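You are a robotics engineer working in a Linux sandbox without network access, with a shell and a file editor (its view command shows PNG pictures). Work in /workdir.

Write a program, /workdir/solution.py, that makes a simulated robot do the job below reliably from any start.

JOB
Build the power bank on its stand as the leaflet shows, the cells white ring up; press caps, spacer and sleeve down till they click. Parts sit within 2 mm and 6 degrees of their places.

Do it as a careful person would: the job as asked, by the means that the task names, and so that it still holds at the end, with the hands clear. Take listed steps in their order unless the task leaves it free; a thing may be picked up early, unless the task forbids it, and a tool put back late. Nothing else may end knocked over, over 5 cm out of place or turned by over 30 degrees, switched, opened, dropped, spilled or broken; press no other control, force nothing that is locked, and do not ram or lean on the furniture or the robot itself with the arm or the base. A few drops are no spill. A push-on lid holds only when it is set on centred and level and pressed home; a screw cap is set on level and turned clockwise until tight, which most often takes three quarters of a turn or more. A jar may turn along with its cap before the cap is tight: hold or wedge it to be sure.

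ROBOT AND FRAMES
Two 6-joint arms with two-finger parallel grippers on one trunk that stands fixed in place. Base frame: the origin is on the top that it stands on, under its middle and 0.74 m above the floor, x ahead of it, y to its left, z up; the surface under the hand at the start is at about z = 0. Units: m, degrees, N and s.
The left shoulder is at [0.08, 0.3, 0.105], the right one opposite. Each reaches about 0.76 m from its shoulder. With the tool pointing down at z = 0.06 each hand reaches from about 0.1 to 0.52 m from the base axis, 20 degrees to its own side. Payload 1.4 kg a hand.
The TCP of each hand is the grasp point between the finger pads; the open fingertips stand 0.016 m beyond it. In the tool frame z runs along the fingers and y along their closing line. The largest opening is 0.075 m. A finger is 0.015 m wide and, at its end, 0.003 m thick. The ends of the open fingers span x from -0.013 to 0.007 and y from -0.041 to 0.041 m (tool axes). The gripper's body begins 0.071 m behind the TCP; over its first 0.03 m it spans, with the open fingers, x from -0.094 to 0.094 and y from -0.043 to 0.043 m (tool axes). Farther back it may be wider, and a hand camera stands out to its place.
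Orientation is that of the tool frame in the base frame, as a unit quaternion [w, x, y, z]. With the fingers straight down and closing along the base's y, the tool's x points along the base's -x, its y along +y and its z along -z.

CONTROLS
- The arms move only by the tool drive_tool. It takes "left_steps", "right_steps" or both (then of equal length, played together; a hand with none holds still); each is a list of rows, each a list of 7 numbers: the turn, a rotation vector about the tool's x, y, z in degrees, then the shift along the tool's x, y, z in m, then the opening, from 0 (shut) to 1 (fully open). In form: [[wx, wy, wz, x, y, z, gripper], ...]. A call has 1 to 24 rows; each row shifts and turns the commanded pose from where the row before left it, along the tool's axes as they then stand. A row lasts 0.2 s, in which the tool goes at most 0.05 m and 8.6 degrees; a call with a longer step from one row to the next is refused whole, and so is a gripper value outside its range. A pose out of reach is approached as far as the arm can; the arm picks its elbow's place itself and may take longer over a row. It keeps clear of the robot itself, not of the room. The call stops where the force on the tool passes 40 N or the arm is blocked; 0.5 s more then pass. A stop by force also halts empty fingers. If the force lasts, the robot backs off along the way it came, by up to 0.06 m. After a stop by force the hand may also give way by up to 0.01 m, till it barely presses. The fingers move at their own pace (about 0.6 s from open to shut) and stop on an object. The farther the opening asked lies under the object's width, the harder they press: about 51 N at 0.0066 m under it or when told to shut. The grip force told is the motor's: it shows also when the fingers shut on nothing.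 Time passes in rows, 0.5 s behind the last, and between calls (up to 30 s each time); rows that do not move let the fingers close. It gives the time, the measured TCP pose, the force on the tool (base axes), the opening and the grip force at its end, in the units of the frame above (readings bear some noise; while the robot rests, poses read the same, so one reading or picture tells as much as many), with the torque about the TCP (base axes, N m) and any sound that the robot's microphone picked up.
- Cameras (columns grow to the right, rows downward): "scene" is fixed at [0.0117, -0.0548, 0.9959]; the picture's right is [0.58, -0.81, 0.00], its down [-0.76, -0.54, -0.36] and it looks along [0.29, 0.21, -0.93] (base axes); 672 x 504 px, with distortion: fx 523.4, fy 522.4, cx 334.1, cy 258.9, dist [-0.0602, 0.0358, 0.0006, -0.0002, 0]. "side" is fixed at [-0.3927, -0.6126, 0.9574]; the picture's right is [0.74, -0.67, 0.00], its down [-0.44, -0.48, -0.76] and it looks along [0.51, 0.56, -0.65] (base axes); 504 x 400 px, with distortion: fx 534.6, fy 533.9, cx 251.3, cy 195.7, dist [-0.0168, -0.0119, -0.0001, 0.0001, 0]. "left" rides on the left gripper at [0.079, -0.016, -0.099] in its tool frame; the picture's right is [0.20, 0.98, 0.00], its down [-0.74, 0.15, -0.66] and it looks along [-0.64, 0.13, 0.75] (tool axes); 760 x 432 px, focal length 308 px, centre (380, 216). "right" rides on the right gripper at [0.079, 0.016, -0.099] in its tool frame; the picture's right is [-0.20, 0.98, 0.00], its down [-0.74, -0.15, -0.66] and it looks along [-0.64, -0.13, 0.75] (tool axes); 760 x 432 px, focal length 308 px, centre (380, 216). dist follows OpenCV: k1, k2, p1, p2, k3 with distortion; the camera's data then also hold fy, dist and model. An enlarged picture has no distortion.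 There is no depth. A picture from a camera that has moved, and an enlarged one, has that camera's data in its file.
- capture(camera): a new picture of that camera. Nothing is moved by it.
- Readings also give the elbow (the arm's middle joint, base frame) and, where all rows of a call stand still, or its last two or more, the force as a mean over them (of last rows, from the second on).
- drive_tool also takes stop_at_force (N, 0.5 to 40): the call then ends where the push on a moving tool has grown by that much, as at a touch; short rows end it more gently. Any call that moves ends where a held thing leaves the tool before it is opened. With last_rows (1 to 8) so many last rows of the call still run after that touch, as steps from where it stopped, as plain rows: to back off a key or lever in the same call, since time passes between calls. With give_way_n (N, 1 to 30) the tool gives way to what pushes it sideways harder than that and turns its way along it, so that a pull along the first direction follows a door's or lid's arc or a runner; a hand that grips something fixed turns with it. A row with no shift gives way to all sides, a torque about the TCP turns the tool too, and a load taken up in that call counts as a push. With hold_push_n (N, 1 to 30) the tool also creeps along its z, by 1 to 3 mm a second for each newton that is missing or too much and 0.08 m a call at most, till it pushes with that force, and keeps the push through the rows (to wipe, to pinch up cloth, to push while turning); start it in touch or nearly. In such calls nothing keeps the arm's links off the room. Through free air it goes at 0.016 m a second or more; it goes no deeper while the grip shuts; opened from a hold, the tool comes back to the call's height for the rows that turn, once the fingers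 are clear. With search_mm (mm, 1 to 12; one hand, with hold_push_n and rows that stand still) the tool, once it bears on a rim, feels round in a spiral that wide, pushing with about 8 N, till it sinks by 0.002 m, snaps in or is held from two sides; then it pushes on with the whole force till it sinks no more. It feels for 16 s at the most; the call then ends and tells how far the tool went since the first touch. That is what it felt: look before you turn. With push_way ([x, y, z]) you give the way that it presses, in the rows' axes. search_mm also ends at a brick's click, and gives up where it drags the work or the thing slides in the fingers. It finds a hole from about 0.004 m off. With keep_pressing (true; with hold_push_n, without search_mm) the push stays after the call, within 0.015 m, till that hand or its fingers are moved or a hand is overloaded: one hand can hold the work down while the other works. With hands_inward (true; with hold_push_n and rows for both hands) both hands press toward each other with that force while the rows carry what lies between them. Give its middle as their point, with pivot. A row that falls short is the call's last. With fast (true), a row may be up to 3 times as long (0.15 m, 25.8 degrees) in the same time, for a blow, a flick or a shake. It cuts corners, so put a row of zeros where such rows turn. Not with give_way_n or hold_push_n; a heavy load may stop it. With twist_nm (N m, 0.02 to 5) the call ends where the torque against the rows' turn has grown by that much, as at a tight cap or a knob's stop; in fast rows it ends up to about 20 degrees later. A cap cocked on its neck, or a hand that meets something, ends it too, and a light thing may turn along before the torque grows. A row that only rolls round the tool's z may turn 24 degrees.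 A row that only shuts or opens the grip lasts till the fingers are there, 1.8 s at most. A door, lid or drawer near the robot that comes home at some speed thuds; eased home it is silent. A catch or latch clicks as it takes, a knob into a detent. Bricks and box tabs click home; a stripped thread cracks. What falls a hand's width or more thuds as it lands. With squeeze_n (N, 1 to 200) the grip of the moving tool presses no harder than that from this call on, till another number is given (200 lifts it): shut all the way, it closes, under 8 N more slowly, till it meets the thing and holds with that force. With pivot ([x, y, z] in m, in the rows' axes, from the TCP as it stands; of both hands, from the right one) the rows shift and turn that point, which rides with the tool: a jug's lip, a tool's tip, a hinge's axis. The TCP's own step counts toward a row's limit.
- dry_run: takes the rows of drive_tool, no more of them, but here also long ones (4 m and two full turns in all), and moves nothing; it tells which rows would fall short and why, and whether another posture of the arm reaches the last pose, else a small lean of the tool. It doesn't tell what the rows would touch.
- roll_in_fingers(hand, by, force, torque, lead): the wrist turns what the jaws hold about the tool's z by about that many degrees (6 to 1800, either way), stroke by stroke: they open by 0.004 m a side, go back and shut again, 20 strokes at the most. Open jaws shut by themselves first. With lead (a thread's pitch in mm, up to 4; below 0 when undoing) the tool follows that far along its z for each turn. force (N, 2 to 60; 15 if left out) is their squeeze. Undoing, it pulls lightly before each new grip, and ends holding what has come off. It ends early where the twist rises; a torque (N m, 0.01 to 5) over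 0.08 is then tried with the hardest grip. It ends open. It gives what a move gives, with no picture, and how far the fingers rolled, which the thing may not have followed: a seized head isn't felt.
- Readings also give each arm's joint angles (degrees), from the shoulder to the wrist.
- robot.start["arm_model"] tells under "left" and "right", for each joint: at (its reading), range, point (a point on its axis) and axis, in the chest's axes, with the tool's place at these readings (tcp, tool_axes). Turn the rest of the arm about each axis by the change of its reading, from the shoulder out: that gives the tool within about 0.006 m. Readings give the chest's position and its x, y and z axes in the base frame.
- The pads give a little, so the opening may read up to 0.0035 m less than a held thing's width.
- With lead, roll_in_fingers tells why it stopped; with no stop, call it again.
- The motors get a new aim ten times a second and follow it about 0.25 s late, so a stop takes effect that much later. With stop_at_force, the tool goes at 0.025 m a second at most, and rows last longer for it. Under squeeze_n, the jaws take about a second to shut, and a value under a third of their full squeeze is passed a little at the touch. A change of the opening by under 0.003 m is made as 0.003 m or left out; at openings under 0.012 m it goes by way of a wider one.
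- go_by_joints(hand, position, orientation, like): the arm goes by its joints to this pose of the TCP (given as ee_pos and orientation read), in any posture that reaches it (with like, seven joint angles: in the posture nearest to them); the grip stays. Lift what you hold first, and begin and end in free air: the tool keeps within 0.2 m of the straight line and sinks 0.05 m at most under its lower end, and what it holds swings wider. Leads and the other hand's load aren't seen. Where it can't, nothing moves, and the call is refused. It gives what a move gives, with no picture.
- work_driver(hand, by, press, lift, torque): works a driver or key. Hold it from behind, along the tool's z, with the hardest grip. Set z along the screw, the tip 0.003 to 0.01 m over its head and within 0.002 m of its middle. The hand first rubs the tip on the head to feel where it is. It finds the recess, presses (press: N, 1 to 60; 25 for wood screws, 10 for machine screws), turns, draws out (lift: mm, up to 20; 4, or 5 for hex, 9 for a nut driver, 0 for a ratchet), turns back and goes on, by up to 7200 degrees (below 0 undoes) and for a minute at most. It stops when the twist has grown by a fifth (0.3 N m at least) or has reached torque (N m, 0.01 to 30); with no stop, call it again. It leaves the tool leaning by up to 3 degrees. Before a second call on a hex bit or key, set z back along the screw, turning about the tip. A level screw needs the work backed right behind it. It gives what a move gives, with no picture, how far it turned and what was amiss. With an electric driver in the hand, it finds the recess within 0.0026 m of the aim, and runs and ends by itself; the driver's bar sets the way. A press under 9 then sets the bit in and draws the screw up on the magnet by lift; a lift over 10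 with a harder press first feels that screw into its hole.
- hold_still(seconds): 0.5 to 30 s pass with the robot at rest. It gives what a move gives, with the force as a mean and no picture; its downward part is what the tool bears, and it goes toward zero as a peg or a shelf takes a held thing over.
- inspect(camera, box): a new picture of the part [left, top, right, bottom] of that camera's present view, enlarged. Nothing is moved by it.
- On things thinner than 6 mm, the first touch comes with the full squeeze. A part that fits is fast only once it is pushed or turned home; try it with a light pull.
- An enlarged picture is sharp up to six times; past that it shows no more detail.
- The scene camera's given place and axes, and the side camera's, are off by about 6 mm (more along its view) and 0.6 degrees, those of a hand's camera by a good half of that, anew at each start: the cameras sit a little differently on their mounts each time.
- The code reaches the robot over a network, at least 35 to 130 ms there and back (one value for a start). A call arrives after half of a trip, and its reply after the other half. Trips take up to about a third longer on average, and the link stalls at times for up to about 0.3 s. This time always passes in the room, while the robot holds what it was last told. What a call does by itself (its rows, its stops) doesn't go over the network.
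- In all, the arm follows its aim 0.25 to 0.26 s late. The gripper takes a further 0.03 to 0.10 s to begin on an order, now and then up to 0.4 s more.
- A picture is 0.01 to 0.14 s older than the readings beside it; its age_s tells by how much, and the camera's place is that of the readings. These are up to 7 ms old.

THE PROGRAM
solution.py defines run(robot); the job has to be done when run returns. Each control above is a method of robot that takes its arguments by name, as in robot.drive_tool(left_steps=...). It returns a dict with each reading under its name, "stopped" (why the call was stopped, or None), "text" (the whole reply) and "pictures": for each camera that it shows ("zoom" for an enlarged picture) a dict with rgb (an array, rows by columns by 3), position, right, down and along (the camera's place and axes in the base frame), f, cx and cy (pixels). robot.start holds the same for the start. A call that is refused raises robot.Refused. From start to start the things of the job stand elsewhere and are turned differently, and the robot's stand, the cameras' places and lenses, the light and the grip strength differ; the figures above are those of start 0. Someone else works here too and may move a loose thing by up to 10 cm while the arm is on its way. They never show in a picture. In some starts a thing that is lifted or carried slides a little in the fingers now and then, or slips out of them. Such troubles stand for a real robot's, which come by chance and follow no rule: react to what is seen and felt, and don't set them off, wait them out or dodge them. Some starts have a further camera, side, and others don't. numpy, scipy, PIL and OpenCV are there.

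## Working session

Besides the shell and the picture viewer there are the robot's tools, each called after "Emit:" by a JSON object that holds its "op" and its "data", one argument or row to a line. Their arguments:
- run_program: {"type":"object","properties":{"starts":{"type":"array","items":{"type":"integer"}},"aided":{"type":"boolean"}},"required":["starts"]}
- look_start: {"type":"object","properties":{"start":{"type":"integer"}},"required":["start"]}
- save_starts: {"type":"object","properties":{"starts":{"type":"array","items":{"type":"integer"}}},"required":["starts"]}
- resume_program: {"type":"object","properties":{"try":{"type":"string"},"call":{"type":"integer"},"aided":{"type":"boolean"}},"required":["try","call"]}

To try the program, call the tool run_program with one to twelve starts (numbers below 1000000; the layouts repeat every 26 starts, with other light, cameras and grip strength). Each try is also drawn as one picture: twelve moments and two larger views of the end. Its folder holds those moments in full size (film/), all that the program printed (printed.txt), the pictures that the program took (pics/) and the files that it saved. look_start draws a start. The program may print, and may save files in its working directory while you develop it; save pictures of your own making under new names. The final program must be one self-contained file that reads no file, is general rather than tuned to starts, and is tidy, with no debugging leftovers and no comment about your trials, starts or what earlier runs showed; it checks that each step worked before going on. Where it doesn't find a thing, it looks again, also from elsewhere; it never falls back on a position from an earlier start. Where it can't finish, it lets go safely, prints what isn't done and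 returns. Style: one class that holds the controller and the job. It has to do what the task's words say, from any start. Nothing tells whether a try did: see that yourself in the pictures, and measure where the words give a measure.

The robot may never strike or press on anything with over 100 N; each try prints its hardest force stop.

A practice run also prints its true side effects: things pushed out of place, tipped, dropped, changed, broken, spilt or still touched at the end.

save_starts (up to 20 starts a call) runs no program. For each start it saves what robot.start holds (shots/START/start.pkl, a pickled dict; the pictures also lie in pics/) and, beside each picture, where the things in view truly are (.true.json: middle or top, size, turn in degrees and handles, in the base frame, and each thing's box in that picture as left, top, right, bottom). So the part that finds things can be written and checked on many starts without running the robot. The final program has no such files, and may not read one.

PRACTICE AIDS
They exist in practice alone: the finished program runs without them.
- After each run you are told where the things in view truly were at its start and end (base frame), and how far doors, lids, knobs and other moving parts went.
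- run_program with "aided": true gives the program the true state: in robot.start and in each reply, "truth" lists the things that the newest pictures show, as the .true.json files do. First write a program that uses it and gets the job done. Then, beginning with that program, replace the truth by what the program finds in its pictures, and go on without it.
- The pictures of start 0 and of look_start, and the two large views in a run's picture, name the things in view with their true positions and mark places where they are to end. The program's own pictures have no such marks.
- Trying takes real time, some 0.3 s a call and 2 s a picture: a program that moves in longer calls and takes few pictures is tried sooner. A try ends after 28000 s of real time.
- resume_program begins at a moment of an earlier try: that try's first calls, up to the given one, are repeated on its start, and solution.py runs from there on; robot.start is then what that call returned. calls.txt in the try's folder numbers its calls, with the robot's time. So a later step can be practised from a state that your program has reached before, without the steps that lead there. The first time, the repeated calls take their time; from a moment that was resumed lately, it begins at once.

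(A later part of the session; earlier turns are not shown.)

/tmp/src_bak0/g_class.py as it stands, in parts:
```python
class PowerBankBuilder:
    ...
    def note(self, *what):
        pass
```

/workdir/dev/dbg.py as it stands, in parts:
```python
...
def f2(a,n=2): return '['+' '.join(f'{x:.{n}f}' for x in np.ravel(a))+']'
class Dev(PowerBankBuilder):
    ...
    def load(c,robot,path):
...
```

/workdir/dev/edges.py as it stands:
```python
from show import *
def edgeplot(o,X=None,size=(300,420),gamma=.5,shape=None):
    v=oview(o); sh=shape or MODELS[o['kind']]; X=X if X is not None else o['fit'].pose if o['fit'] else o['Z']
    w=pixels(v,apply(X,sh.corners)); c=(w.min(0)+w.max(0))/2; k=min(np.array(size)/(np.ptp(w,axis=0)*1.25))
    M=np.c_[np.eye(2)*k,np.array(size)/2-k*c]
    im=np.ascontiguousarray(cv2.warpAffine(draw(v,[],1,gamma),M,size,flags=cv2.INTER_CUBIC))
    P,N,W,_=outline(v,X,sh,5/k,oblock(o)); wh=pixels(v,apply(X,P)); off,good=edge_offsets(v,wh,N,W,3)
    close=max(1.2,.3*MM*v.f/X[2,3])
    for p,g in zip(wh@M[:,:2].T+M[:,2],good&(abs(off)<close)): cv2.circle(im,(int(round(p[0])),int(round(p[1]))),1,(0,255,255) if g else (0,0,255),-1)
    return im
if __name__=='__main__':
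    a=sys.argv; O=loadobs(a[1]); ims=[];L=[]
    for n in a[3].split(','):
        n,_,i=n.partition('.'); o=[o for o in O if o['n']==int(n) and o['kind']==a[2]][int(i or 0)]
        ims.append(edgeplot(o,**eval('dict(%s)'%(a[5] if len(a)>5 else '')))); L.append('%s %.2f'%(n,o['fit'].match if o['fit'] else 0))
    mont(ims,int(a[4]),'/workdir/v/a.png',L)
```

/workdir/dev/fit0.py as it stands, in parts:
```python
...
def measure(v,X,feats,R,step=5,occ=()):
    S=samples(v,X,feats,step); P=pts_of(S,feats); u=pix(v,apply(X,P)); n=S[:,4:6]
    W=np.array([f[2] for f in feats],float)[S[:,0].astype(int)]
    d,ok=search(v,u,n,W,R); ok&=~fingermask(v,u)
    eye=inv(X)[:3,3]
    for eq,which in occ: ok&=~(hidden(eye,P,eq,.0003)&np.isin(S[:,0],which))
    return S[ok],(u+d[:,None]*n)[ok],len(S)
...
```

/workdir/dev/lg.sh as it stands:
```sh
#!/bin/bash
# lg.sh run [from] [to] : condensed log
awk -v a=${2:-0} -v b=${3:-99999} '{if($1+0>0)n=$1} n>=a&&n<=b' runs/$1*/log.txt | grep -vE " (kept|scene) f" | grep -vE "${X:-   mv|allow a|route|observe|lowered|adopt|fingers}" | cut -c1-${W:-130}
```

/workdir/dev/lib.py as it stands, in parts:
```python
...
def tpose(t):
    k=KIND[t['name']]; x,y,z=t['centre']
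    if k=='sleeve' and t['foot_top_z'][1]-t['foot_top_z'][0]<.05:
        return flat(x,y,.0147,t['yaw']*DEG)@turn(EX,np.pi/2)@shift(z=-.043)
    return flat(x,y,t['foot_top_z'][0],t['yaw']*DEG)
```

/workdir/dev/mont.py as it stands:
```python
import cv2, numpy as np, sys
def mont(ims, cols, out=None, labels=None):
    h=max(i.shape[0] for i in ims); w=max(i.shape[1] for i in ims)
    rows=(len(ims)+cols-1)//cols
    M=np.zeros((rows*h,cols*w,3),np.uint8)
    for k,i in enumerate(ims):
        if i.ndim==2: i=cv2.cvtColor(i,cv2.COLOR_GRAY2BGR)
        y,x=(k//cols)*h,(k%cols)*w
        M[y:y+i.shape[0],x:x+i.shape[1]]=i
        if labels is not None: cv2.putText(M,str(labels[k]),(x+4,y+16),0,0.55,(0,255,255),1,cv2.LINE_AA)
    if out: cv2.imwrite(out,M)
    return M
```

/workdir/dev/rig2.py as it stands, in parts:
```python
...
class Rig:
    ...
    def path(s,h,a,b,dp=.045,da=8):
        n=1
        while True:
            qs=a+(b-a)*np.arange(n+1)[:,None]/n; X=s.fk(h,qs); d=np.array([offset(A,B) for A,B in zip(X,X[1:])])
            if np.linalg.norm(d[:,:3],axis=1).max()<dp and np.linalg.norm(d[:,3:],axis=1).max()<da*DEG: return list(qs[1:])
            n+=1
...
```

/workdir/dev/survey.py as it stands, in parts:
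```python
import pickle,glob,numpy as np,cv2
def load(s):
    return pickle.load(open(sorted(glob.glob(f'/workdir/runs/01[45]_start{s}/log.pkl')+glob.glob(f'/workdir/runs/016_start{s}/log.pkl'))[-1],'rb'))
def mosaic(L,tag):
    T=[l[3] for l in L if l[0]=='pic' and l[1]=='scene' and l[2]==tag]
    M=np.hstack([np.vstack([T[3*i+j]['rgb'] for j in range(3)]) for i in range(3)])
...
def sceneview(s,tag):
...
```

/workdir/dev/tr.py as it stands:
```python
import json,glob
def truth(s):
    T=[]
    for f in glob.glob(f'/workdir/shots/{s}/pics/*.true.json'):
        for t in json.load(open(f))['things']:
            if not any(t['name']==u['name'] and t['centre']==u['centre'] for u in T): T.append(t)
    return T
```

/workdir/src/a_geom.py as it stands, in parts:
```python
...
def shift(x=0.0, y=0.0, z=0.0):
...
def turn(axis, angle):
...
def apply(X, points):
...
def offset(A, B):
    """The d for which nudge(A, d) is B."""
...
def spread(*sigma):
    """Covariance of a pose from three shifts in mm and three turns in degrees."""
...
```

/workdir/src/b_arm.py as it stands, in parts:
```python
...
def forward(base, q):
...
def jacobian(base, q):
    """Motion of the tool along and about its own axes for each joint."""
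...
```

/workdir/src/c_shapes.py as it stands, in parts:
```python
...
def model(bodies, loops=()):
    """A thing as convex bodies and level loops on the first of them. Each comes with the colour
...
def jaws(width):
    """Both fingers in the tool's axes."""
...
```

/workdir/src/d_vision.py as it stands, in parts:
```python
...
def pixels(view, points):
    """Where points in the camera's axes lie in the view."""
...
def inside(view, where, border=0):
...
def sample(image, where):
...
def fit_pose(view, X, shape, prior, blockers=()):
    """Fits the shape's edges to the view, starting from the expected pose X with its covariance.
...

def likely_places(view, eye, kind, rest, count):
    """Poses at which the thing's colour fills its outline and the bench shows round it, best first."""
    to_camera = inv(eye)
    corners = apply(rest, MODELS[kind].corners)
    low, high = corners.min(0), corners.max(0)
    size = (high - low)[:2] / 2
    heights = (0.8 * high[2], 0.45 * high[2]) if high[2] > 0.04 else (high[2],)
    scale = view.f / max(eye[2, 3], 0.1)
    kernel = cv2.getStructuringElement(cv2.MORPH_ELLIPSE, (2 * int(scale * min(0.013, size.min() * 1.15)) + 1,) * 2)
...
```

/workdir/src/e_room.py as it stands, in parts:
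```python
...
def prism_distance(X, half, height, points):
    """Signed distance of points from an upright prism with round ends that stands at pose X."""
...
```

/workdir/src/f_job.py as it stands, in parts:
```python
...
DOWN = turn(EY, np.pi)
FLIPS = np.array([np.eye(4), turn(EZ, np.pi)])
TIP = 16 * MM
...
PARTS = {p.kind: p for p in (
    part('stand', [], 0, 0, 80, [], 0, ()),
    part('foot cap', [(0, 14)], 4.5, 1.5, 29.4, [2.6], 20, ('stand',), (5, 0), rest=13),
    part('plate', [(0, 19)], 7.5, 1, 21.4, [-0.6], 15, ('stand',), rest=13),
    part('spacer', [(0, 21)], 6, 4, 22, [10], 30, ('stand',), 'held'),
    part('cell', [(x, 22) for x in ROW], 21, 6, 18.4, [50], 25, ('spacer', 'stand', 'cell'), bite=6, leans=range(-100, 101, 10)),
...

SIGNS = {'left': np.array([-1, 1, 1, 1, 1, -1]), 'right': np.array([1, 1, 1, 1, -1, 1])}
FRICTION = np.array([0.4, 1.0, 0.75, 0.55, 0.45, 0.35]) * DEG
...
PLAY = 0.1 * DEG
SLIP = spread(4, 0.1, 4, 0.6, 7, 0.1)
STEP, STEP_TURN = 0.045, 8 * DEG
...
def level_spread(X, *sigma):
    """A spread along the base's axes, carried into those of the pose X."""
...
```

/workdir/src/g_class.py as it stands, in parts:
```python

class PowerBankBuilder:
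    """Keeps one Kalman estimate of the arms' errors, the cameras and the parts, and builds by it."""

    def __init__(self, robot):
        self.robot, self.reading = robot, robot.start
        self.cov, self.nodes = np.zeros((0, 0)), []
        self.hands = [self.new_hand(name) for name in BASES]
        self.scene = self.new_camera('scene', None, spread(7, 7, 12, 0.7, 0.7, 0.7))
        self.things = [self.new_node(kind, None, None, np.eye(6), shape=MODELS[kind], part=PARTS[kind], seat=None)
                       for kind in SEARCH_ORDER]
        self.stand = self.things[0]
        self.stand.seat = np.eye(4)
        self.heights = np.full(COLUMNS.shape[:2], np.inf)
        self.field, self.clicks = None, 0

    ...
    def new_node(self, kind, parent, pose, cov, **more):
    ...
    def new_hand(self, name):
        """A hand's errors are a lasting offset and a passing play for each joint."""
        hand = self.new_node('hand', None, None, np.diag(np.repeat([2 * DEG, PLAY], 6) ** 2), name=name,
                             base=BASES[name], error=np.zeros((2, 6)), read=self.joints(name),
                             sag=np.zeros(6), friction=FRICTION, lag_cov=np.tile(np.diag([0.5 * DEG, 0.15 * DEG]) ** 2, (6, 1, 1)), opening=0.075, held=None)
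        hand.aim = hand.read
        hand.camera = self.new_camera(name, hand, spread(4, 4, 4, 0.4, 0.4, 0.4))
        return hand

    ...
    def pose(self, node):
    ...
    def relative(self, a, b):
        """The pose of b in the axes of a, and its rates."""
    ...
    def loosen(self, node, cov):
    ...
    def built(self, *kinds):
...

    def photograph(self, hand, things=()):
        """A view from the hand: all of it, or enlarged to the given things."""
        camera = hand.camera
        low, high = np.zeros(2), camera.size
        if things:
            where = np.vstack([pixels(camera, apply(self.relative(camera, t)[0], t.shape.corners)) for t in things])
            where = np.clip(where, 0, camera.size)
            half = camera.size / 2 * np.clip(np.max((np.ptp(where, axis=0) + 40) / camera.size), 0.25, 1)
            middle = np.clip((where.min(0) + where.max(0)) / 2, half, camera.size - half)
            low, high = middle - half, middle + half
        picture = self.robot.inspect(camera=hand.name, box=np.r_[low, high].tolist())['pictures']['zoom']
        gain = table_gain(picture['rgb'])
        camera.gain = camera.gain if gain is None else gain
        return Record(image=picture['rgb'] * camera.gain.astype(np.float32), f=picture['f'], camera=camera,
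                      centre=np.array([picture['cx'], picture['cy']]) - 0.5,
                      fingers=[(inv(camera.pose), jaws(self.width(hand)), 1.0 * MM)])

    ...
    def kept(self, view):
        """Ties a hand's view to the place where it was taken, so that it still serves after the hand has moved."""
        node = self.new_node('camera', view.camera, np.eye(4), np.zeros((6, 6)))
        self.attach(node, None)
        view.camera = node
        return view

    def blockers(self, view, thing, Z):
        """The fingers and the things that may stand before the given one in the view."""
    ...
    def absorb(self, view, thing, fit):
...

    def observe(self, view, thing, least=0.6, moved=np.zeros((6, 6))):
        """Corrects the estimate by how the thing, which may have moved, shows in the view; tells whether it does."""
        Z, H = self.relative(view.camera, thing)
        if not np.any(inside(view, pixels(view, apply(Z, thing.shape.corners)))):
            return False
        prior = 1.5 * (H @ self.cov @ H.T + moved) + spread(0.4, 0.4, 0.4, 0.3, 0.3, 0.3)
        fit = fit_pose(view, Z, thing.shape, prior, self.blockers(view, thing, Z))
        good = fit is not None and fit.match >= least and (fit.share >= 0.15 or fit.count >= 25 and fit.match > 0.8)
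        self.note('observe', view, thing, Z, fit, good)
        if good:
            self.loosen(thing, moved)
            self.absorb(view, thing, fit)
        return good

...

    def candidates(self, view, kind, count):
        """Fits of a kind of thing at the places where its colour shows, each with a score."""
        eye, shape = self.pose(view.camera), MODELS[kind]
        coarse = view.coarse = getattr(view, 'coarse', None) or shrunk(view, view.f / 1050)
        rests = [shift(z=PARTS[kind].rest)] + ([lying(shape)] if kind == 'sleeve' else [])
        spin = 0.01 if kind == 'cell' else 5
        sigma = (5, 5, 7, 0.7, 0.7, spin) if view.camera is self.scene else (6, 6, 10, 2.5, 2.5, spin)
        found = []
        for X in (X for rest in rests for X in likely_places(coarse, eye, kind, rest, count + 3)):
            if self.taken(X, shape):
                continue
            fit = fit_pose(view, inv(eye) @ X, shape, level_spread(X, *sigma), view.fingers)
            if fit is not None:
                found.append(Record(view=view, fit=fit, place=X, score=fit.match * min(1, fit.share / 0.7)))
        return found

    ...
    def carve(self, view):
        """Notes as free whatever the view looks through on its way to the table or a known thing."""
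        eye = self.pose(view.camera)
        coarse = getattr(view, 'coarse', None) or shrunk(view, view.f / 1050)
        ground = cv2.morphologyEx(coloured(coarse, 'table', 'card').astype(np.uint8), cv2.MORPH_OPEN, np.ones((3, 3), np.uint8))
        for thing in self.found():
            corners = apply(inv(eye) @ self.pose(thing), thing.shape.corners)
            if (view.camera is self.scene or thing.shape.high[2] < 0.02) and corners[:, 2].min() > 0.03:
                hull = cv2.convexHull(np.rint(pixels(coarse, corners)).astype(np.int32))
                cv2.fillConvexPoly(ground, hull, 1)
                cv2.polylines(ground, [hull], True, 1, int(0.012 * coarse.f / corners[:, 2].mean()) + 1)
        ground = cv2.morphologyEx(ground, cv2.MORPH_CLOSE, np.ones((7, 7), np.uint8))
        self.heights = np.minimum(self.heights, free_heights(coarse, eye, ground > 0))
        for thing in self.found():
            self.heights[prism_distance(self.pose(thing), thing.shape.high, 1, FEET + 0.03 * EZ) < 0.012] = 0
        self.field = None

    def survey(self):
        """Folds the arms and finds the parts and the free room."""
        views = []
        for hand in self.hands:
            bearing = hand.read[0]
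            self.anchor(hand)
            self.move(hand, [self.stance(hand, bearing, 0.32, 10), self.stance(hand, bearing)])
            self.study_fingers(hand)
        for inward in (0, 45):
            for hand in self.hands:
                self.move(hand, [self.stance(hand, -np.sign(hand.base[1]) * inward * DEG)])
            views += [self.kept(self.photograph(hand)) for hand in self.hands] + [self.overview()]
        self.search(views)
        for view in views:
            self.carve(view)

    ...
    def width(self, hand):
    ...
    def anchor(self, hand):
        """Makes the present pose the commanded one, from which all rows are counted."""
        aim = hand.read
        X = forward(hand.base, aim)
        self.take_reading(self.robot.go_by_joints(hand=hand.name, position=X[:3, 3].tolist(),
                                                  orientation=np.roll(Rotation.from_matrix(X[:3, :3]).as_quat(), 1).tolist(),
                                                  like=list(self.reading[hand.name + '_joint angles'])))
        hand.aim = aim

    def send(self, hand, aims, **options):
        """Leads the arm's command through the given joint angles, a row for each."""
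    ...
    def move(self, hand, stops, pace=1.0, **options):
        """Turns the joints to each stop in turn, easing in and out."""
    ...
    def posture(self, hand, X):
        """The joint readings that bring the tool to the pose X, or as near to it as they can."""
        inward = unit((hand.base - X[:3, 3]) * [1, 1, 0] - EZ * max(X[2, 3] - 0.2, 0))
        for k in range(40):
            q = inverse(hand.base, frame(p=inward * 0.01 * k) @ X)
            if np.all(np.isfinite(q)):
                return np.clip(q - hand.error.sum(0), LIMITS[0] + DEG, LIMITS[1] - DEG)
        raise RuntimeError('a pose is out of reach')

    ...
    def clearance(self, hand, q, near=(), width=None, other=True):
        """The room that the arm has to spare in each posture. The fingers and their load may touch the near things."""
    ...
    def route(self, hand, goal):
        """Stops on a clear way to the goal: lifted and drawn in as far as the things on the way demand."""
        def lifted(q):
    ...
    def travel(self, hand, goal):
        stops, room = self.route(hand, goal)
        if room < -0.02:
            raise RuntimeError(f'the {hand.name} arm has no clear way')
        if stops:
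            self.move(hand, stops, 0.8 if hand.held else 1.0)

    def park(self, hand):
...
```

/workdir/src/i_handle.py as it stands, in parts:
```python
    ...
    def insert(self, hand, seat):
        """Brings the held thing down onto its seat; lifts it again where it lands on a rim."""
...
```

```bash
cd /workdir; sed -i 's/grep -vE " (kept|scene) f"/grep -vE " (kept|scene) f|TEXT stops so far: [0-9]*, the hardest at [0-9]* N$"/' dev/lg.sh; X="allow a" dev/lg.sh 033_start21 100 118 | cut -c1-130; X="allow a" dev/lg.sh 033_start21 174 184 | cut -c1-150;  X="allow a|  mv|route" dev/lg.sh 033_start21 392 404 | cut -c1-130; python3 dev/show.py 033_start21 104,106,400,402 "cols=2,gamma=.7"
```

```text
100    mv l 8 t131 d [-0.1 1.9 3.5 -5.8 0.1 0.2] miss [-0.23 0.07 -0.05 0.02 0.02 -0.25] F [0.2 0.7 1.8]
100 lowered [0.95 -0.51 0.28 -0.13 0.06 -0.02]
101 width spacer 21.60
102    mv l 6 t135 d [0.0 -2.3 -3.6 5.9 -0.0 0.0] miss [0.10 0.06 0.11 -0.27 -0.10 0.00] F [0.4 0.7 -0.8]
102 route left 0.0 [-51 4 23 -5 -0 30 -5 -0 30]
103    mv l 14 t138 d [46.2 -6.6 1.3 8.6 7.4 47.9] miss [0.42 -0.45 0.19 0.15 0.10 -0.15] F [1.5 -1.3 -0.1]
104 observe spacer left f307 NO m0.72 s0.75 [0.3 -0.1 0.3 -0.2 -0.1 -0.2]
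104 observe spacer left f307 NO m0.71 s0.76 [0.3 -0.2 0.3 -0.4 -0.1 -0.2]
104 route left 0.0 [-5 -1 30 10 1 24 10 1 24]
105    mv l 4 t140 d [14.2 1.8 -5.3 3.2 2.6 14.5] miss [-0.47 0.58 -0.49 -0.24 -0.35 -0.70] F [-1.3 -0.5 -1.3]
106 observe spacer left f307 NO m0.79 s0.76 [0.5 -0.1 0.1 -0.1 -0.3 -0.3]
106 observe spacer left f307 NO m0.79 s0.76 [0.5 -0.1 0.1 -0.1 -0.3 -0.3]
106 route left 0.0 [9 2 24 -20 -0 25 -20 -0 25]
107    mv l 7 t143 d [-28.9 -1.6 1.3 0.4 -5.0 -28.2] miss [-0.25 -0.43 0.16 -0.02 -0.15 0.35] F [1.5 -0.5 -0.1]
108 observe spacer left f307 NO m0.78 s0.76 [0.4 -0.0 0.1 -0.1 -0.3 -0.2]
108 observe spacer left f307 NO m0.78 s0.76 [0.4 -0.0 0.1 -0.1 -0.3 -0.2]
108 TROUBLE the spacer sits badly in the fingers
108 route left 0.0 [-20 -0 25 -5 -0 30 -5 -0 30]
109    mv l 5 t144 d [15.1 0.1 4.1 -3.5 2.8 14.3] miss [0.00 0.25 -0.21 0.15 0.27 -0.26] F [1.3 -1.0 1.1]
110 observe spacer left f307 NO m0.72 s0.76 [0.4 -0.2 0.2 -0.4 -0.2 -0.2]
110 observe spacer left f307 NO m0.71 s0.76 [0.4 -0.2 0.2 -0.4 -0.2 -0.2]
110 route left 0.0 [-5 -0 29 10 1 24 10 1 24]
111    mv l 4 t146 d [14.6 1.1 -4.9 3.2 2.4 14.6] miss [0.33 0.08 0.31 -0.44 0.05 -0.20] F [-0.5 -0.6 -0.2]
112 observe spacer left f307 NO m0.79 s0.76 [0.5 -0.1 0.2 -0.1 -0.4 -0.3]
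112 observe spacer left f307 NO m0.79 s0.76 [0.5 -0.1 0.2 -0.1 -0.4 -0.3]
112 route left 0.0 [10 1 25 -20 -0 25 -20 -0 25]
113    mv l 7 t148 d [-29.7 -1.1 0.5 0.6 -5.4 -28.7] miss [0.25 -0.13 -0.04 0.38 0.05 0.55] F [1.6 -0.4 0.6]
114 observe spacer left f307 NO m0.78 s0.76 [0.4 -0.0 0.1 -0.1 -0.3 -0.2]
114 observe spacer left f307 NO m0.78 s0.75 [0.4 -0.0 0.1 -0.1 -0.3 -0.2]
114 TROUBLE the spacer sits badly in the fingers
114 route left 0.0 [-20 -0 25 -5 -0 30 -5 -0 30]
115    mv l 4 t150 d [14.6 -0.2 4.3 -3.9 2.6 14.1] miss [-0.30 -0.15 0.39 -0.15 -0.03 -0.66] F [0.5 -0.5 -0.8]
116 observe spacer left f307 OK m0.82 s0.75 [0.3 -0.1 0.3 -0.2 -0.0 -0.2]
116 observe stand left f307 OK m0.86 s0.47 [0.6 -0.7 -0.3 0.1 -0.1 0.1]
117    mv l 15 t154 d [0.4 -1.3 3.5 -5.1 0.2 0.5] miss [0.12 -0.10 -0.19 0.44 -0.18 0.39] F [1.1 -0.2 0.9]
118 observe spacer left f403 NO m0.71 s0.76 [0.0 -0.2 0.0 -0.3 -0.0 -0.1]
118 observe spacer left f403 NO m0.72 s0.76 [0.0 -0.3 0.0 -0.5 -0.0 -0.1]
118 observe stand left f403 OK m0.79 s0.47 [-0.5 -0.1 -0.1 0.3 0.0 0.0]
118 align spacer [-2.00 -0.08 -0.00 -0.25 0.80 -0.24] 2.02
174 observe spacer left f542 OK m0.99 s0.49 [0.5 0.2 0.1 0.0 0.0 0.1]
174 observe stand left f542 OK m0.79 s0.48 [0.0 0.1 -0.1 0.2 0.0 0.0]
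174 observe cell left f542 OK m0.95 s0.54 [0.1 0.3 -0.1 0.3 -0.2 0.0]
174 observe cell left f542 OK m0.92 s0.76 [1.5 0.2 -1.1 0.8 -0.7 -0.0]
174 misfit cell [1.2 0.2 0.0 0.8 -0.5 -0.0] F []
174 checked cell True
174 fitted cell True 0
   TRUE cell [-21.2 0.0 55.0] [0.022, 0.087] yaw 84.0 tilt 0
   TRUE cell [-41.3 -0.8 55.0] [0.022, 0.087] yaw 3.0 tilt 0
SNAP cell2 174
174 PLAN cell [418 177 0] left lean 0 z 66 cost 0.2 seat 0/-1
174 route left 0.0 [-4 -9 23 -13 34 -27 -13 34 -27]
175    mv l 9 t238 d [-8.2 42.6 -49.9 8.8 0.8 -32.8] miss [0.08 -0.85 0.59 -0.59 -0.15 0.66] F [-3.4 0.4 -1.3]
176 observe cell left f307 OK m1.00 s1.00 [-1.8 -3.3 -0.1 0.1 -0.2 -0.1]
177    mv l 4 t239 d [-0.7 0.3 5.1 -4.6 0.3 -1.1] miss [0.20 -0.25 0.04 0.21 -0.15 -0.07] F [0.8 0.2 1.8]
178 observe cell left f1114 OK m0.88 s1.00 [0.1 -0.1 -1.0 0.1 0.2 -0.0]
179    mv l 10 t242 d [-0.2 0.7 5.6 -6.1 0.1 0.1] miss [0.16 -0.50 0.27 -0.15 -0.10 0.10] F [0.4 -0.4 1.1]
179 lowered [-0.21 0.84 -1.96 0.28 -0.27 -0.06]
180 width cell 17.40
181    mv l 6 t246 d [-0.0 -0.2 -5.4 5.6 -0.0 -0.0] miss [0.10 0.21 0.16 -0.17 -0.10 0.00] F [-2.2 -0.3 -1.9]
181 route left -7.9 [-13 33 -20 -5 -1 -9 -5 -11 24]
   TEXT stops so far: 1, the hardest at 40 N | stopped in row 17 (left hand): the force on the tool passed its limit at 40 N (the 
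182    mv l 17 t250 d [8.3 -44.9 43.8 1.2 -0.2 32.7] miss [-0.26 1.27 -6.19 2.30 -0.08 -0.89] F [-1.3 -0.1 0.6]
182 TROUBLE the left arm was stopped: stopped in row 17 (left hand): the force on the tool passed its limit at 40 N (the readings 
182 route left -0.9 [-5 -7 8 -5 -11 24 -5 -11 24]
183    mv l 7 t252 d [0.3 -1.3 6.2 -2.3 0.1 0.9] miss [0.23 -1.82 -3.69 1.30 -0.19 0.01] F [1.2 -2.3 17.9]
184 observe cell left f307 NO m0.66 s0.72 [2.2 -0.6 -0.0 -0.8 -1.2 -0.0]
184 observe cell left f307 NO m0.31 s0.58 [3.8 0.3 12.6 -0.8 1.2 0.0]
184 route left 0.0 [-4 -13 20 12 -9 18 12 -9 18]
392 observe dust cap left f307 OK m1.00 s1.00 [-0.1 -2.3 -0.3 -0.0 0.1 0.4]
394 observe dust cap left f1230 OK m1.00 s1.00 [0.3 -0.0 0.3 0.1 -0.2 0.4]
395 lowered [-0.09 -1.34 -0.80 -0.22 -0.04 0.13]
396 lowered [0.55 -1.13 0.38 -0.52 0.07 0.23]
397 width dust cap 11.10
400 observe dust cap left f307 NO None
400 observe dust cap left f307 NO None
402 observe dust cap left f307 NO None
402 observe dust cap left f307 NO None
404 observe dust cap left f307 NO None
404 observe dust cap left f307 NO None
404 TROUBLE the dust cap sits badly in the fingers
```

View /workdir/v/a.png

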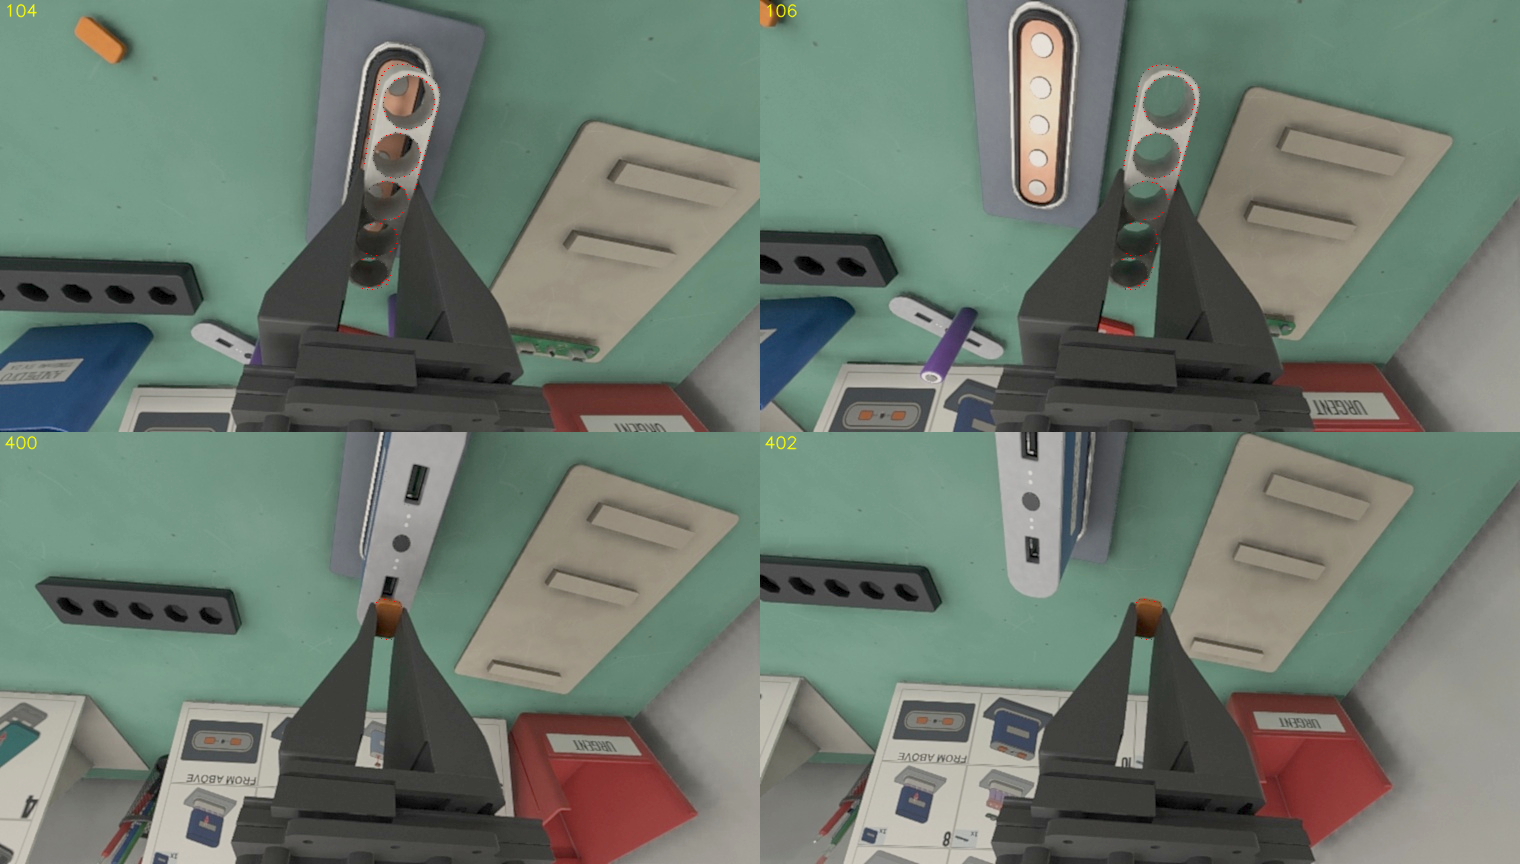

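```bash
cd /workdir
python3 - <<'E'
import sys; sys.path.insert(0,'dev')
from lib import *
import json
ims=[];L=[]
for s in range(26):
    T=truth(s); t=[t for t in T if 'sleeve' in t['name']]; st=[t for t in T if 'stand' in t['name']]
    if not t: print(s,'none'); continue
    t=t[0]; ly=t['foot_top_z'][1]<.05
    print(s,'L' if ly else 'U',t['centre'][:2],t['yaw'],t['tilt'],'stand',st[0]['centre'][:2] if st else None,st[0]['yaw'] if st else None)
E
```

```text
0 U [0.455, -0.024] -94.0 0 stand [0.276, 0.114] -171.0
1 L [0.17, -0.16] 4.0 90 stand [0.281, 0.144] 89.0
2 L [0.438, 0.111] 113.0 90 stand [0.301, 0.261] -92.0
3 U [0.421, -0.2] -84.0 0 stand [0.344, 0.017] 171.0
4 L [0.439, 0.014] -88.0 90 stand [0.28, 0.231] -18.0
5 L [0.474, 0.081] 163.0 90 stand [0.318, 0.335] -91.0
6 L [0.448, -0.114] 77.0 90 stand [0.152, 0.047] -100.0
7 U [0.456, 0.192] -101.0 0 stand [0.318, 0.161] -81.0
8 L [0.193, -0.277] 87.0 90 stand [0.333, 0.049] -94.0
9 L [0.428, 0.021] 91.0 90 stand [0.172, 0.127] -121.0
10 U [0.464, -0.068] -90.0 0 stand [0.262, 0.122] -85.0
11 L [0.474, -0.193] -30.0 90 stand [0.307, 0.039] -77.0
12 L [0.468, -0.231] -60.0 90 stand [0.3, 0.054] -86.0
13 L [0.421, 0.042] 88.0 90 stand [0.32, 0.365] -83.0
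14 L [0.409, -0.179] -156.0 90 stand [0.387, 0.164] 84.0
15 L [0.446, 0.042] -91.0 90 stand [0.336, 0.365] -88.0
16 L [0.466, -0.094] -67.0 90 stand [0.304, 0.161] 86.0
17 L [0.428, -0.094] -85.0 90 stand [0.316, 0.056] -85.0
18 L [0.443, 0.024] 87.0 90 stand [0.363, 0.243] -59.0
19 U [0.378, 0.251] -94.0 0 stand [0.241, 0.49] -103.0
20 L [0.142, 0.038] 151.0 90 stand [0.294, 0.167] -86.0
21 U [0.424, 0.026] -83.0 0 stand [0.232, 0.281] 172.0
22 L [0.348, 0.381] -90.0 90 stand [0.206, 0.341] 94.0
23 U [0.42, -0.038] -90.0 0 stand [0.315, 0.148] 98.0
24 U [0.441, -0.136] -93.0 0 stand [0.404, 0.04] 24.0
25 L [0.186, -0.119] 176.0 90 stand [0.264, 0.1] -90.0
```

```bash
cd /workdir; python3 - <<'E'
import sys; sys.path.insert(0,'dev')
from lib import *
import survey as sv
ims=[];L=[]
for s in range(26,38):
    t=[t for t in truth(s) if 'sleeve' in t['name']]
    if not t or t[0]['foot_top_z'][1]>.05: continue
    t=t[0]; v=sv.sceneview(s,'B')
    g=np.stack(np.meshgrid(np.linspace(.18,-.18,360),np.linspace(.15,-.15,300)),-1)[...,::-1]+t['centre'][:2]
    P=np.dstack([g,np.full(g.shape[:2],.029)]); w=pixels(v,apply(inv(v.pose),P))
    ims.append(np.clip(sample(v.image,w)[...,::-1],0,255).astype(np.uint8)); L.append('%d yaw %d'%(s-26,t['yaw']))
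mont(ims,4,'v/a.png',L)
E
```

```text
(no output)
```

View /workdir/v/a.png

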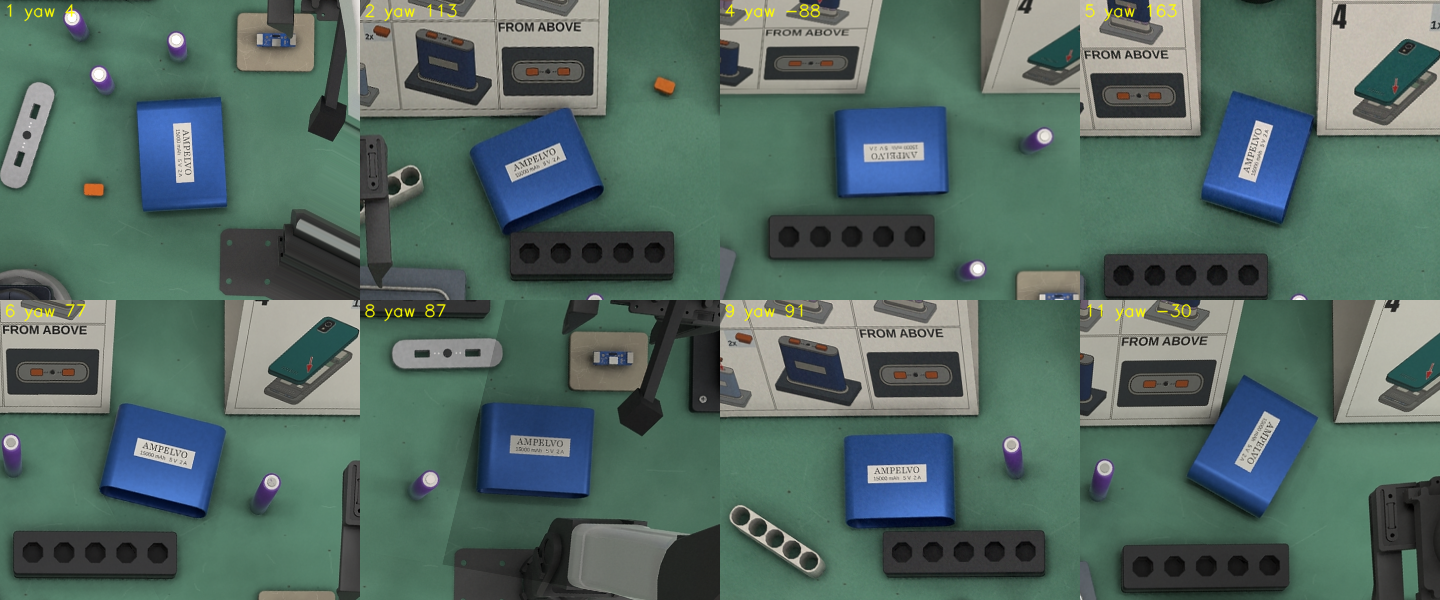

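```bash
cd /workdir; cat > dev/mv.py <<'E'
from ana import *
def loadmv(d):
    M=[]
    with open(d+'/moves.pkl','rb') as f:
        while True:
            try: M.append(pickle.load(f))
            except EOFError: return M
E
python3 - <<'E'
import sys; sys.path.insert(0,'dev')
from mv import *
A=[];B=[]
for d in sorted(glob.glob('runs/033*')):
    M=loadmv(d); P=[]
    for i,m in enumerate(M):
        if m['who'][0]=='press' and len(m['aims'])==2: P.append(m)
        elif P:
            a,b=P[0],P[-1]; base=BASES[a['hand']]
            X0,X1=forward(base,a['r0']),forward(base,b['r1'])
            print(d[9:],a['hand'][0],a['held'],len(P),'r%.0f'%(1e3*np.hypot(*(X1[:2,3]-base[:2]))),'F',f2(b['F'],0),'dX',f2((X1-X0)[:3,3]*1e3,0),'tilt',f2(offset(X0,X1)[3:]/DEG,1),'lag',f2((b['aims'][-1]-b['r1'])/DEG,1))
            for m in P:
                X=forward(base,m['r1']); J=jacobian(base,m['r1']); w=np.r_[X[:3,:3].T@m['F'],X[:3,:3].T@m['T']]
                A.append(-J.T@w); B.append(m['aims'][-1]-m['r1'])
            P=[]
A=np.array(A);B=np.array(B)
for j in range(6): 
    c=np.polyfit(B[:,j],A[:,j],1); print(j,'K %.1f Nm/rad off %.2f'%tuple(c),'rms %.2f'%np.std(A[:,j]-np.polyval(c,B[:,j])),'range',f2([B[:,j].min()/DEG,B[:,j].max()/DEG],1))
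E
python3 dev/edges.py 033_start10 sleeve 331,317 2 "size=(600,420)"
```

```text
start10 l None 2 r273 F [-0 -2 17] dX [-0 0 -1] tilt [-0.0 -0.0 0.0] lag [0.3 2.1 2.9 -4.1 -0.6 0.0]
start10 l spacer 3 r270 F [-2 0 16] dX [1 -1 -2] tilt [-0.1 -0.1 0.0] lag [0.0 3.0 2.2 -3.6 0.3 -0.0]
start10 r sleeve 9 r463 F [-0 -4 17] dX [-1 1 -4] tilt [1.6 -3.4 0.1] lag [0.3 4.3 2.7 -4.9 -0.8 -0.2]
start10 l None 5 r275 F [0 1 4] dX [-1 1 -1] tilt [-2.5 -2.5 0.4] lag [-0.8 3.2 4.3 -4.8 0.2 -0.4]
start21 l None 3 r170 F [4 -0 22] dX [0 -0 -3] tilt [-0.0 -0.1 0.0] lag [0.1 3.0 3.3 -5.3 -0.0 0.1]
start21 l spacer 7 r171 F [6 -2 32] dX [-1 0 -7] tilt [0.0 1.0 -0.2] lag [-0.0 4.3 4.7 -8.8 -0.0 0.2]
start21 l sleeve 3 r171 F [-2 2 20] dX [0 -0 -3] tilt [0.1 -1.9 0.0] lag [0.5 1.4 3.3 -3.5 -0.8 -0.3]
start21 l None 2 r173 F [1 -2 17] dX [0 -0 -2] tilt [-0.0 -1.2 0.0] lag [0.3 0.9 2.9 -2.5 0.6 -0.2]
start3 l None 4 r403 F [2 0 17] dX [0 -0 -2] tilt [1.0 -0.2 -0.2] lag [-0.0 3.2 3.4 -4.6 0.5 0.4]
start3 l spacer 7 r401 F [2 -0 20] dX [0 -1 -4] tilt [0.9 -1.1 0.0] lag [-0.1 4.7 3.6 -5.3 0.4 -0.1]
start7 l None 4 r297 F [-2 -3 23] dX [0 0 -2] tilt [-1.3 -0.2 -0.0] lag [0.5 4.3 3.1 -5.3 -0.7 0.3]
start7 l spacer 5 r297 F [-1 -2 19] dX [0 0 -4] tilt [-0.4 0.2 0.1] lag [0.1 3.4 3.2 -5.4 -0.1 0.1]
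start7 l sleeve 3 r297 F [-1 -1 19] dX [-1 -1 -2] tilt [-0.6 -0.8 0.1] lag [0.4 3.0 2.9 -4.3 0.1 0.7]
start7 l None 2 r297 F [0 0 15] dX [-1 0 -1] tilt [-0.8 -0.6 0.3] lag [0.5 2.6 1.9 -2.4 -0.8 1.0]
start7 l None 2 r280 F [-2 5 15] dX [-0 -0 -2] tilt [1.2 0.4 0.4] lag [-0.3 2.6 2.5 -3.4 -0.0 0.6]
start7 l None 5 r316 F [-2 0 20] dX [-1 0 -3] tilt [-2.4 -2.4 0.1] lag [0.2 4.2 3.0 -3.3 0.4 0.4]
0 K 21.7 Nm/rad off 0.10 rms 0.38 range [-0.8 0.6]
1 K 62.1 Nm/rad off 1.25 rms 1.03 range [-0.6 4.7]
2 K 57.1 Nm/rad off 0.80 rms 0.74 range [0.5 4.7]
3 K 11.4 Nm/rad off 0.46 rms 0.30 range [-8.8 -0.9]
4 K 7.7 Nm/rad off 0.01 rms 0.12 range [-0.8 0.6]
5 K 1.1 Nm/rad off 0.01 rms 0.05 range [-0.4 1.0]
```

View /workdir/v/a.png

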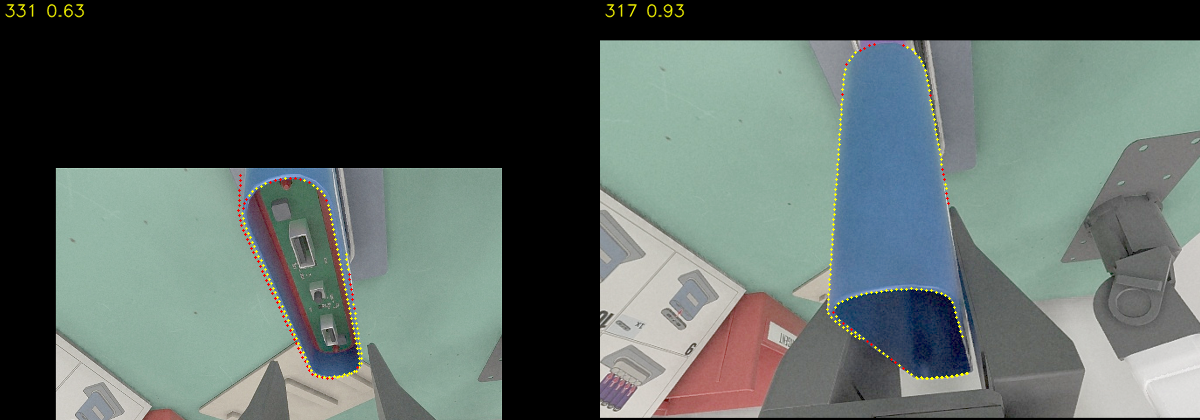

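```bash
cd /workdir; cp -r src /tmp/src_033; python3 - <<'E'
def sub(p,a,b):
    s=open(p).read(); assert s.count(a)==1,(p,a,s.count(a)); open(p,'w').write(s.replace(a,b))
g='src/g_class.py'
sub(g,'''    def photograph(self, hand, things=()):
        """A view from the hand: all of it, or enlarged to the given things."""
        camera = hand.camera
        low, high''','''    def photograph(self, camera, things=()):
        """All of a camera's view, or the part of it that shows the given things."""
        low, high''')
sub(g,'''np.max((np.ptp(where, axis=0) + 40) / camera.size), 0.25, 1)''','''np.max((np.ptp(where, axis=0) + 40) / camera.size), 0.25 if camera.parent else 0.17, 1)''')
sub(g,"inspect(camera=hand.name, box","inspect(camera=camera.name, box")
sub(g,"fingers=[(inv(camera.pose), jaws(self.width(hand)), 1.0 * MM)])","fingers=[(inv(camera.pose), jaws(self.width(camera.parent)), 1.0 * MM)] if camera.parent else [])")
s=open(g).read()
a=s.index('    def observe('); b=s.index('    def candidates(')
s=s[:a]+'''    def measure(self, view, thing, moved):
        """The fit of a thing in the view, where enough of it shows."""
        Z, H = self.relative(view.camera, thing)
        if not np.any(inside(view, pixels(view, apply(Z, thing.shape.corners)))):
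            return None
        prior = 1.5 * (H @ self.cov @ H.T + moved) + spread(0.4, 0.4, 0.4, 0.3, 0.3, 0.3)
        fit = fit_pose(view, Z, thing.shape, prior, self.blockers(view, thing, Z))
        self.note('observe', view, thing, Z, fit, fit is not None and fit.match > 0.6)
        return fit if fit and (fit.share >= 0.15 or fit.count >= 25 and fit.match > 0.8) else None

    def observe(self, view, thing, least=0.6, moves=(STILL,)):
        """Corrects the estimate by how the thing shows in the view, and tells whether it does. It may have
        moved by any of the given spreads, but each wider one has to fit clearly better."""
        best = None
        for moved in moves:
            fit = self.measure(view, thing, moved) if least < 1 else None
            if fit and fit.match >= least:
                best, least = (fit, moved), fit.match
            least += 0.1
        if best:
            self.loosen(thing, best[1])
            self.absorb(view, thing, best[0])
        return best is not None

    def study_fingers(self, hand):
        """Finds where the camera sits on the hand, from the fingertips in its view."""
        shape = jaws(self.width(hand))
        tips = self.new_node('tips', hand, np.eye(4), STILL, shape=model(shape.bodies[:2]))
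        for things in ([], [tips]):
            view = self.photograph(hand.camera, things)
            Z, H = self.relative(hand.camera, hand)
            fit = fit_pose(view, Z, shape, 1.5 * H @ self.cov @ H.T + spread(0.3, 0.3, 0.3, 0.1, 0.1, 0.1))
            if fit and fit.match > 0.85:
                self.absorb(view, hand, fit)

    def upside_down(self, sleeve):
        """Whether the lying sleeve's label, whose larger line belongs on top, reads against its axes."""
        view = self.photograph(self.scene, [sleeve])
        self.observe(view, sleeve)
        x, z = np.meshgrid(np.arange(-40, 40, 0.25), np.arange(68, 18, -0.25))
        face = np.dstack([x * MM, np.full(x.shape, sleeve.shape.high[1]), z * MM])
        lean = print_lean(sample(view.image, pixels(view, apply(self.relative(self.scene, sleeve)[0], face))))
        self.note('label', lean)
        return lean < 0

'''+s[b:]
s=s.replace("self.photograph(hand))","self.photograph(hand.camera))")
s=s.replace("np.eye(4), np.zeros((6, 6)))","np.eye(4), STILL)")
s=s.replace("""            self.heights[prism_distance(self.pose(thing), thing.shape.high, 1, FEET + 0.03 * EZ) < 0.012] = 0""","""            X, height = self.pose(thing), thing.shape.high[2]
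            self.heights[prism_distance(X, thing.shape.high, height, FEET + EZ * apply(X, EZ * height / 2)[2]) < 0.012] = 0""")
s=s.replace("""                hand.aim = hand.read
                raise RuntimeError(f'the {hand.name} arm was stopped: {self.reading["stopped"] or "out of reach"}')""","""                hand.aim, hand.anchored = hand.read, False
                if 'left the tool' in self.reading['text'] and hand.held:
                    self.lose(hand)
                raise Trouble(f'the {hand.name} arm was stopped: {self.reading["stopped"] or "out of reach"}')""")
s=s.replace("""        hand.aim = aim

    def send(""","""        hand.aim, hand.anchored = aim, True

    def send(""")
s=s.replace("""        stops, room = self.route(hand, goal)
        if room < -0.02:
            raise RuntimeError(f'the {hand.name} arm has no clear way')
        if stops:
            self.move(hand, stops, 0.8 if hand.held else 1.0)
""","""        if not hand.anchored and self.clearance(hand, hand.read) > 0.008:
            self.anchor(hand)
        stops, room = self.route(hand, goal)
        if room < -0.015:
            raise Trouble(f'the {hand.name} arm has no clear way')
        if stops:
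            self.move(hand, stops, 0.3 if room < -0.004 else 0.8 if hand.held else 1.0)
""")
s=s.replace("RuntimeError('a pose","Trouble('a pose")
s=s.replace("opening=0.075, held=None)","opening=0.075, held=None, anchored=False)")
s=s.replace("part=PARTS[kind], seat=None)","part=PARTS[kind], seat=None,\n                                     fallen=False, inverted=False)")
s=s.replace("self.field, self.clicks = None, 0","self.field, self.clicks, self.failures, self.attempt = None, 0, [], None")
s=s.replace('''

class PowerBankBuilder:''','''

class Trouble(Exception):
    """A step has not worked."""


class PowerBankBuilder:''')
open(g,'w').write(s)
sub('src/f_job.py',"SLIP = spread(","STILL, SLIP = np.zeros((6, 6)), spread(")
sub('src/f_job.py','''SIGNS = {''','''# The sleeve is too wide to be gripped as it lies, so it is pinched by the upper wall at an open end.
# The fingers dip into that end, and the wall swings in line with them as it is lifted.
RIM, BITE = shift(0, 14.1 * MM, 86 * MM), 18 * MM
END_FOR_END = shift(z=86 * MM) @ turn(EY, np.pi)
DIPS = np.array([35, 45, 55]) * DEG
PINCHES = np.array([shift(x * MM, 0, -BITE) @ turn(EY, lean * DEG) @ DOWN @ flip @ shift(z=-TIP)
                    for x in (-18, 0, 18) for lean in range(-30, 31, 15) for flip in FLIPS])
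HOOKS = np.array([RIM @ turn(EX, -dip) @ shift(y=BITE * np.tan(dip) / 2) @ PINCHES for dip in DIPS])
HOOK_COSTS = ((DIPS - 25 * DEG) / (11 * DEG))[:, None] ** 2 + (PINCHES[:, 0, 3] / 0.025) ** 2

SIGNS = {''')
sub('src/d_vision.py','''def likely_places(''','''def print_lean(image):
    """By how much the line of print in the upper half of a white label is taller than that in the lower one."""
    white = (image[..., 0] > 0.7 * image[..., 2]).astype(np.uint8)
    white = cv2.morphologyEx(cv2.morphologyEx(white, cv2.MORPH_CLOSE, np.ones((9, 9))), cv2.MORPH_OPEN, np.ones((21, 21)))
    rows, columns = np.flatnonzero(white.sum(1) > 120), np.flatnonzero(white.sum(0) > 40)
    if len(rows) < 40 or len(columns) < 120:
        return 0.0
    paper = image[rows[4]:rows[-4], columns[8]:columns[-8]].mean(2)
    ink = paper.std(1)
    inked = np.clip((ink - ink.min()) / np.ptp(ink) * 4 - 1, 0, 1)
    return np.sum(inked * np.linspace(1, -1, len(ink))) / len(ink)


def likely_places(''')
E
python3 - <<'E'
import sys; sys.path.insert(0,'/workdir/dev')
from lib import *
import survey as sv
ims=[]
for s in range(26,38):
    t=[t for t in truth(s) if 'sleeve' in t['name']][0]
    if t['foot_top_z'][1]>.05: continue
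  
    for tag in 'B':
        v=sv.sceneview(s,tag); X=tpose(t); f=fit_pose(v,inv(v.pose)@X,MODELS['sleeve'],level_spread(X,10,10,10,1,1,3))
        x, z = np.meshgrid(np.arange(-40, 40, 0.25), np.arange(68, 18, -0.25))
        im=sample(v.image,pixels(v,apply(f.pose,np.dstack([x*MM,np.full(x.shape,.0147),z*MM]))))
        print(s,'%.2f'%f.match,print_lean(im),print_lean(im[::-1])); ims.append(np.clip(im[:,::-1,::-1],0,255).astype(np.uint8))
mont(ims,4,'/workdir/v/a.png')
E
```

```text
27 1.00 0.0513683499156178 -0.05136834991561787
28 0.99 0.05933265397042937 -0.05933265397042942
30 0.82 0.060005923529049154 -0.06000592352904922
31 0.97 0.05382168142945613 -0.0538216814294562
32 1.00 0.05024860806726102 -0.05024860806726106
34 0.99 0.03598058973992618 -0.035980589739926246
35 1.00 0.056069727182944035 -0.056069727182944104
37 1.00 0.06247208435218648 -0.062472084352186555
```

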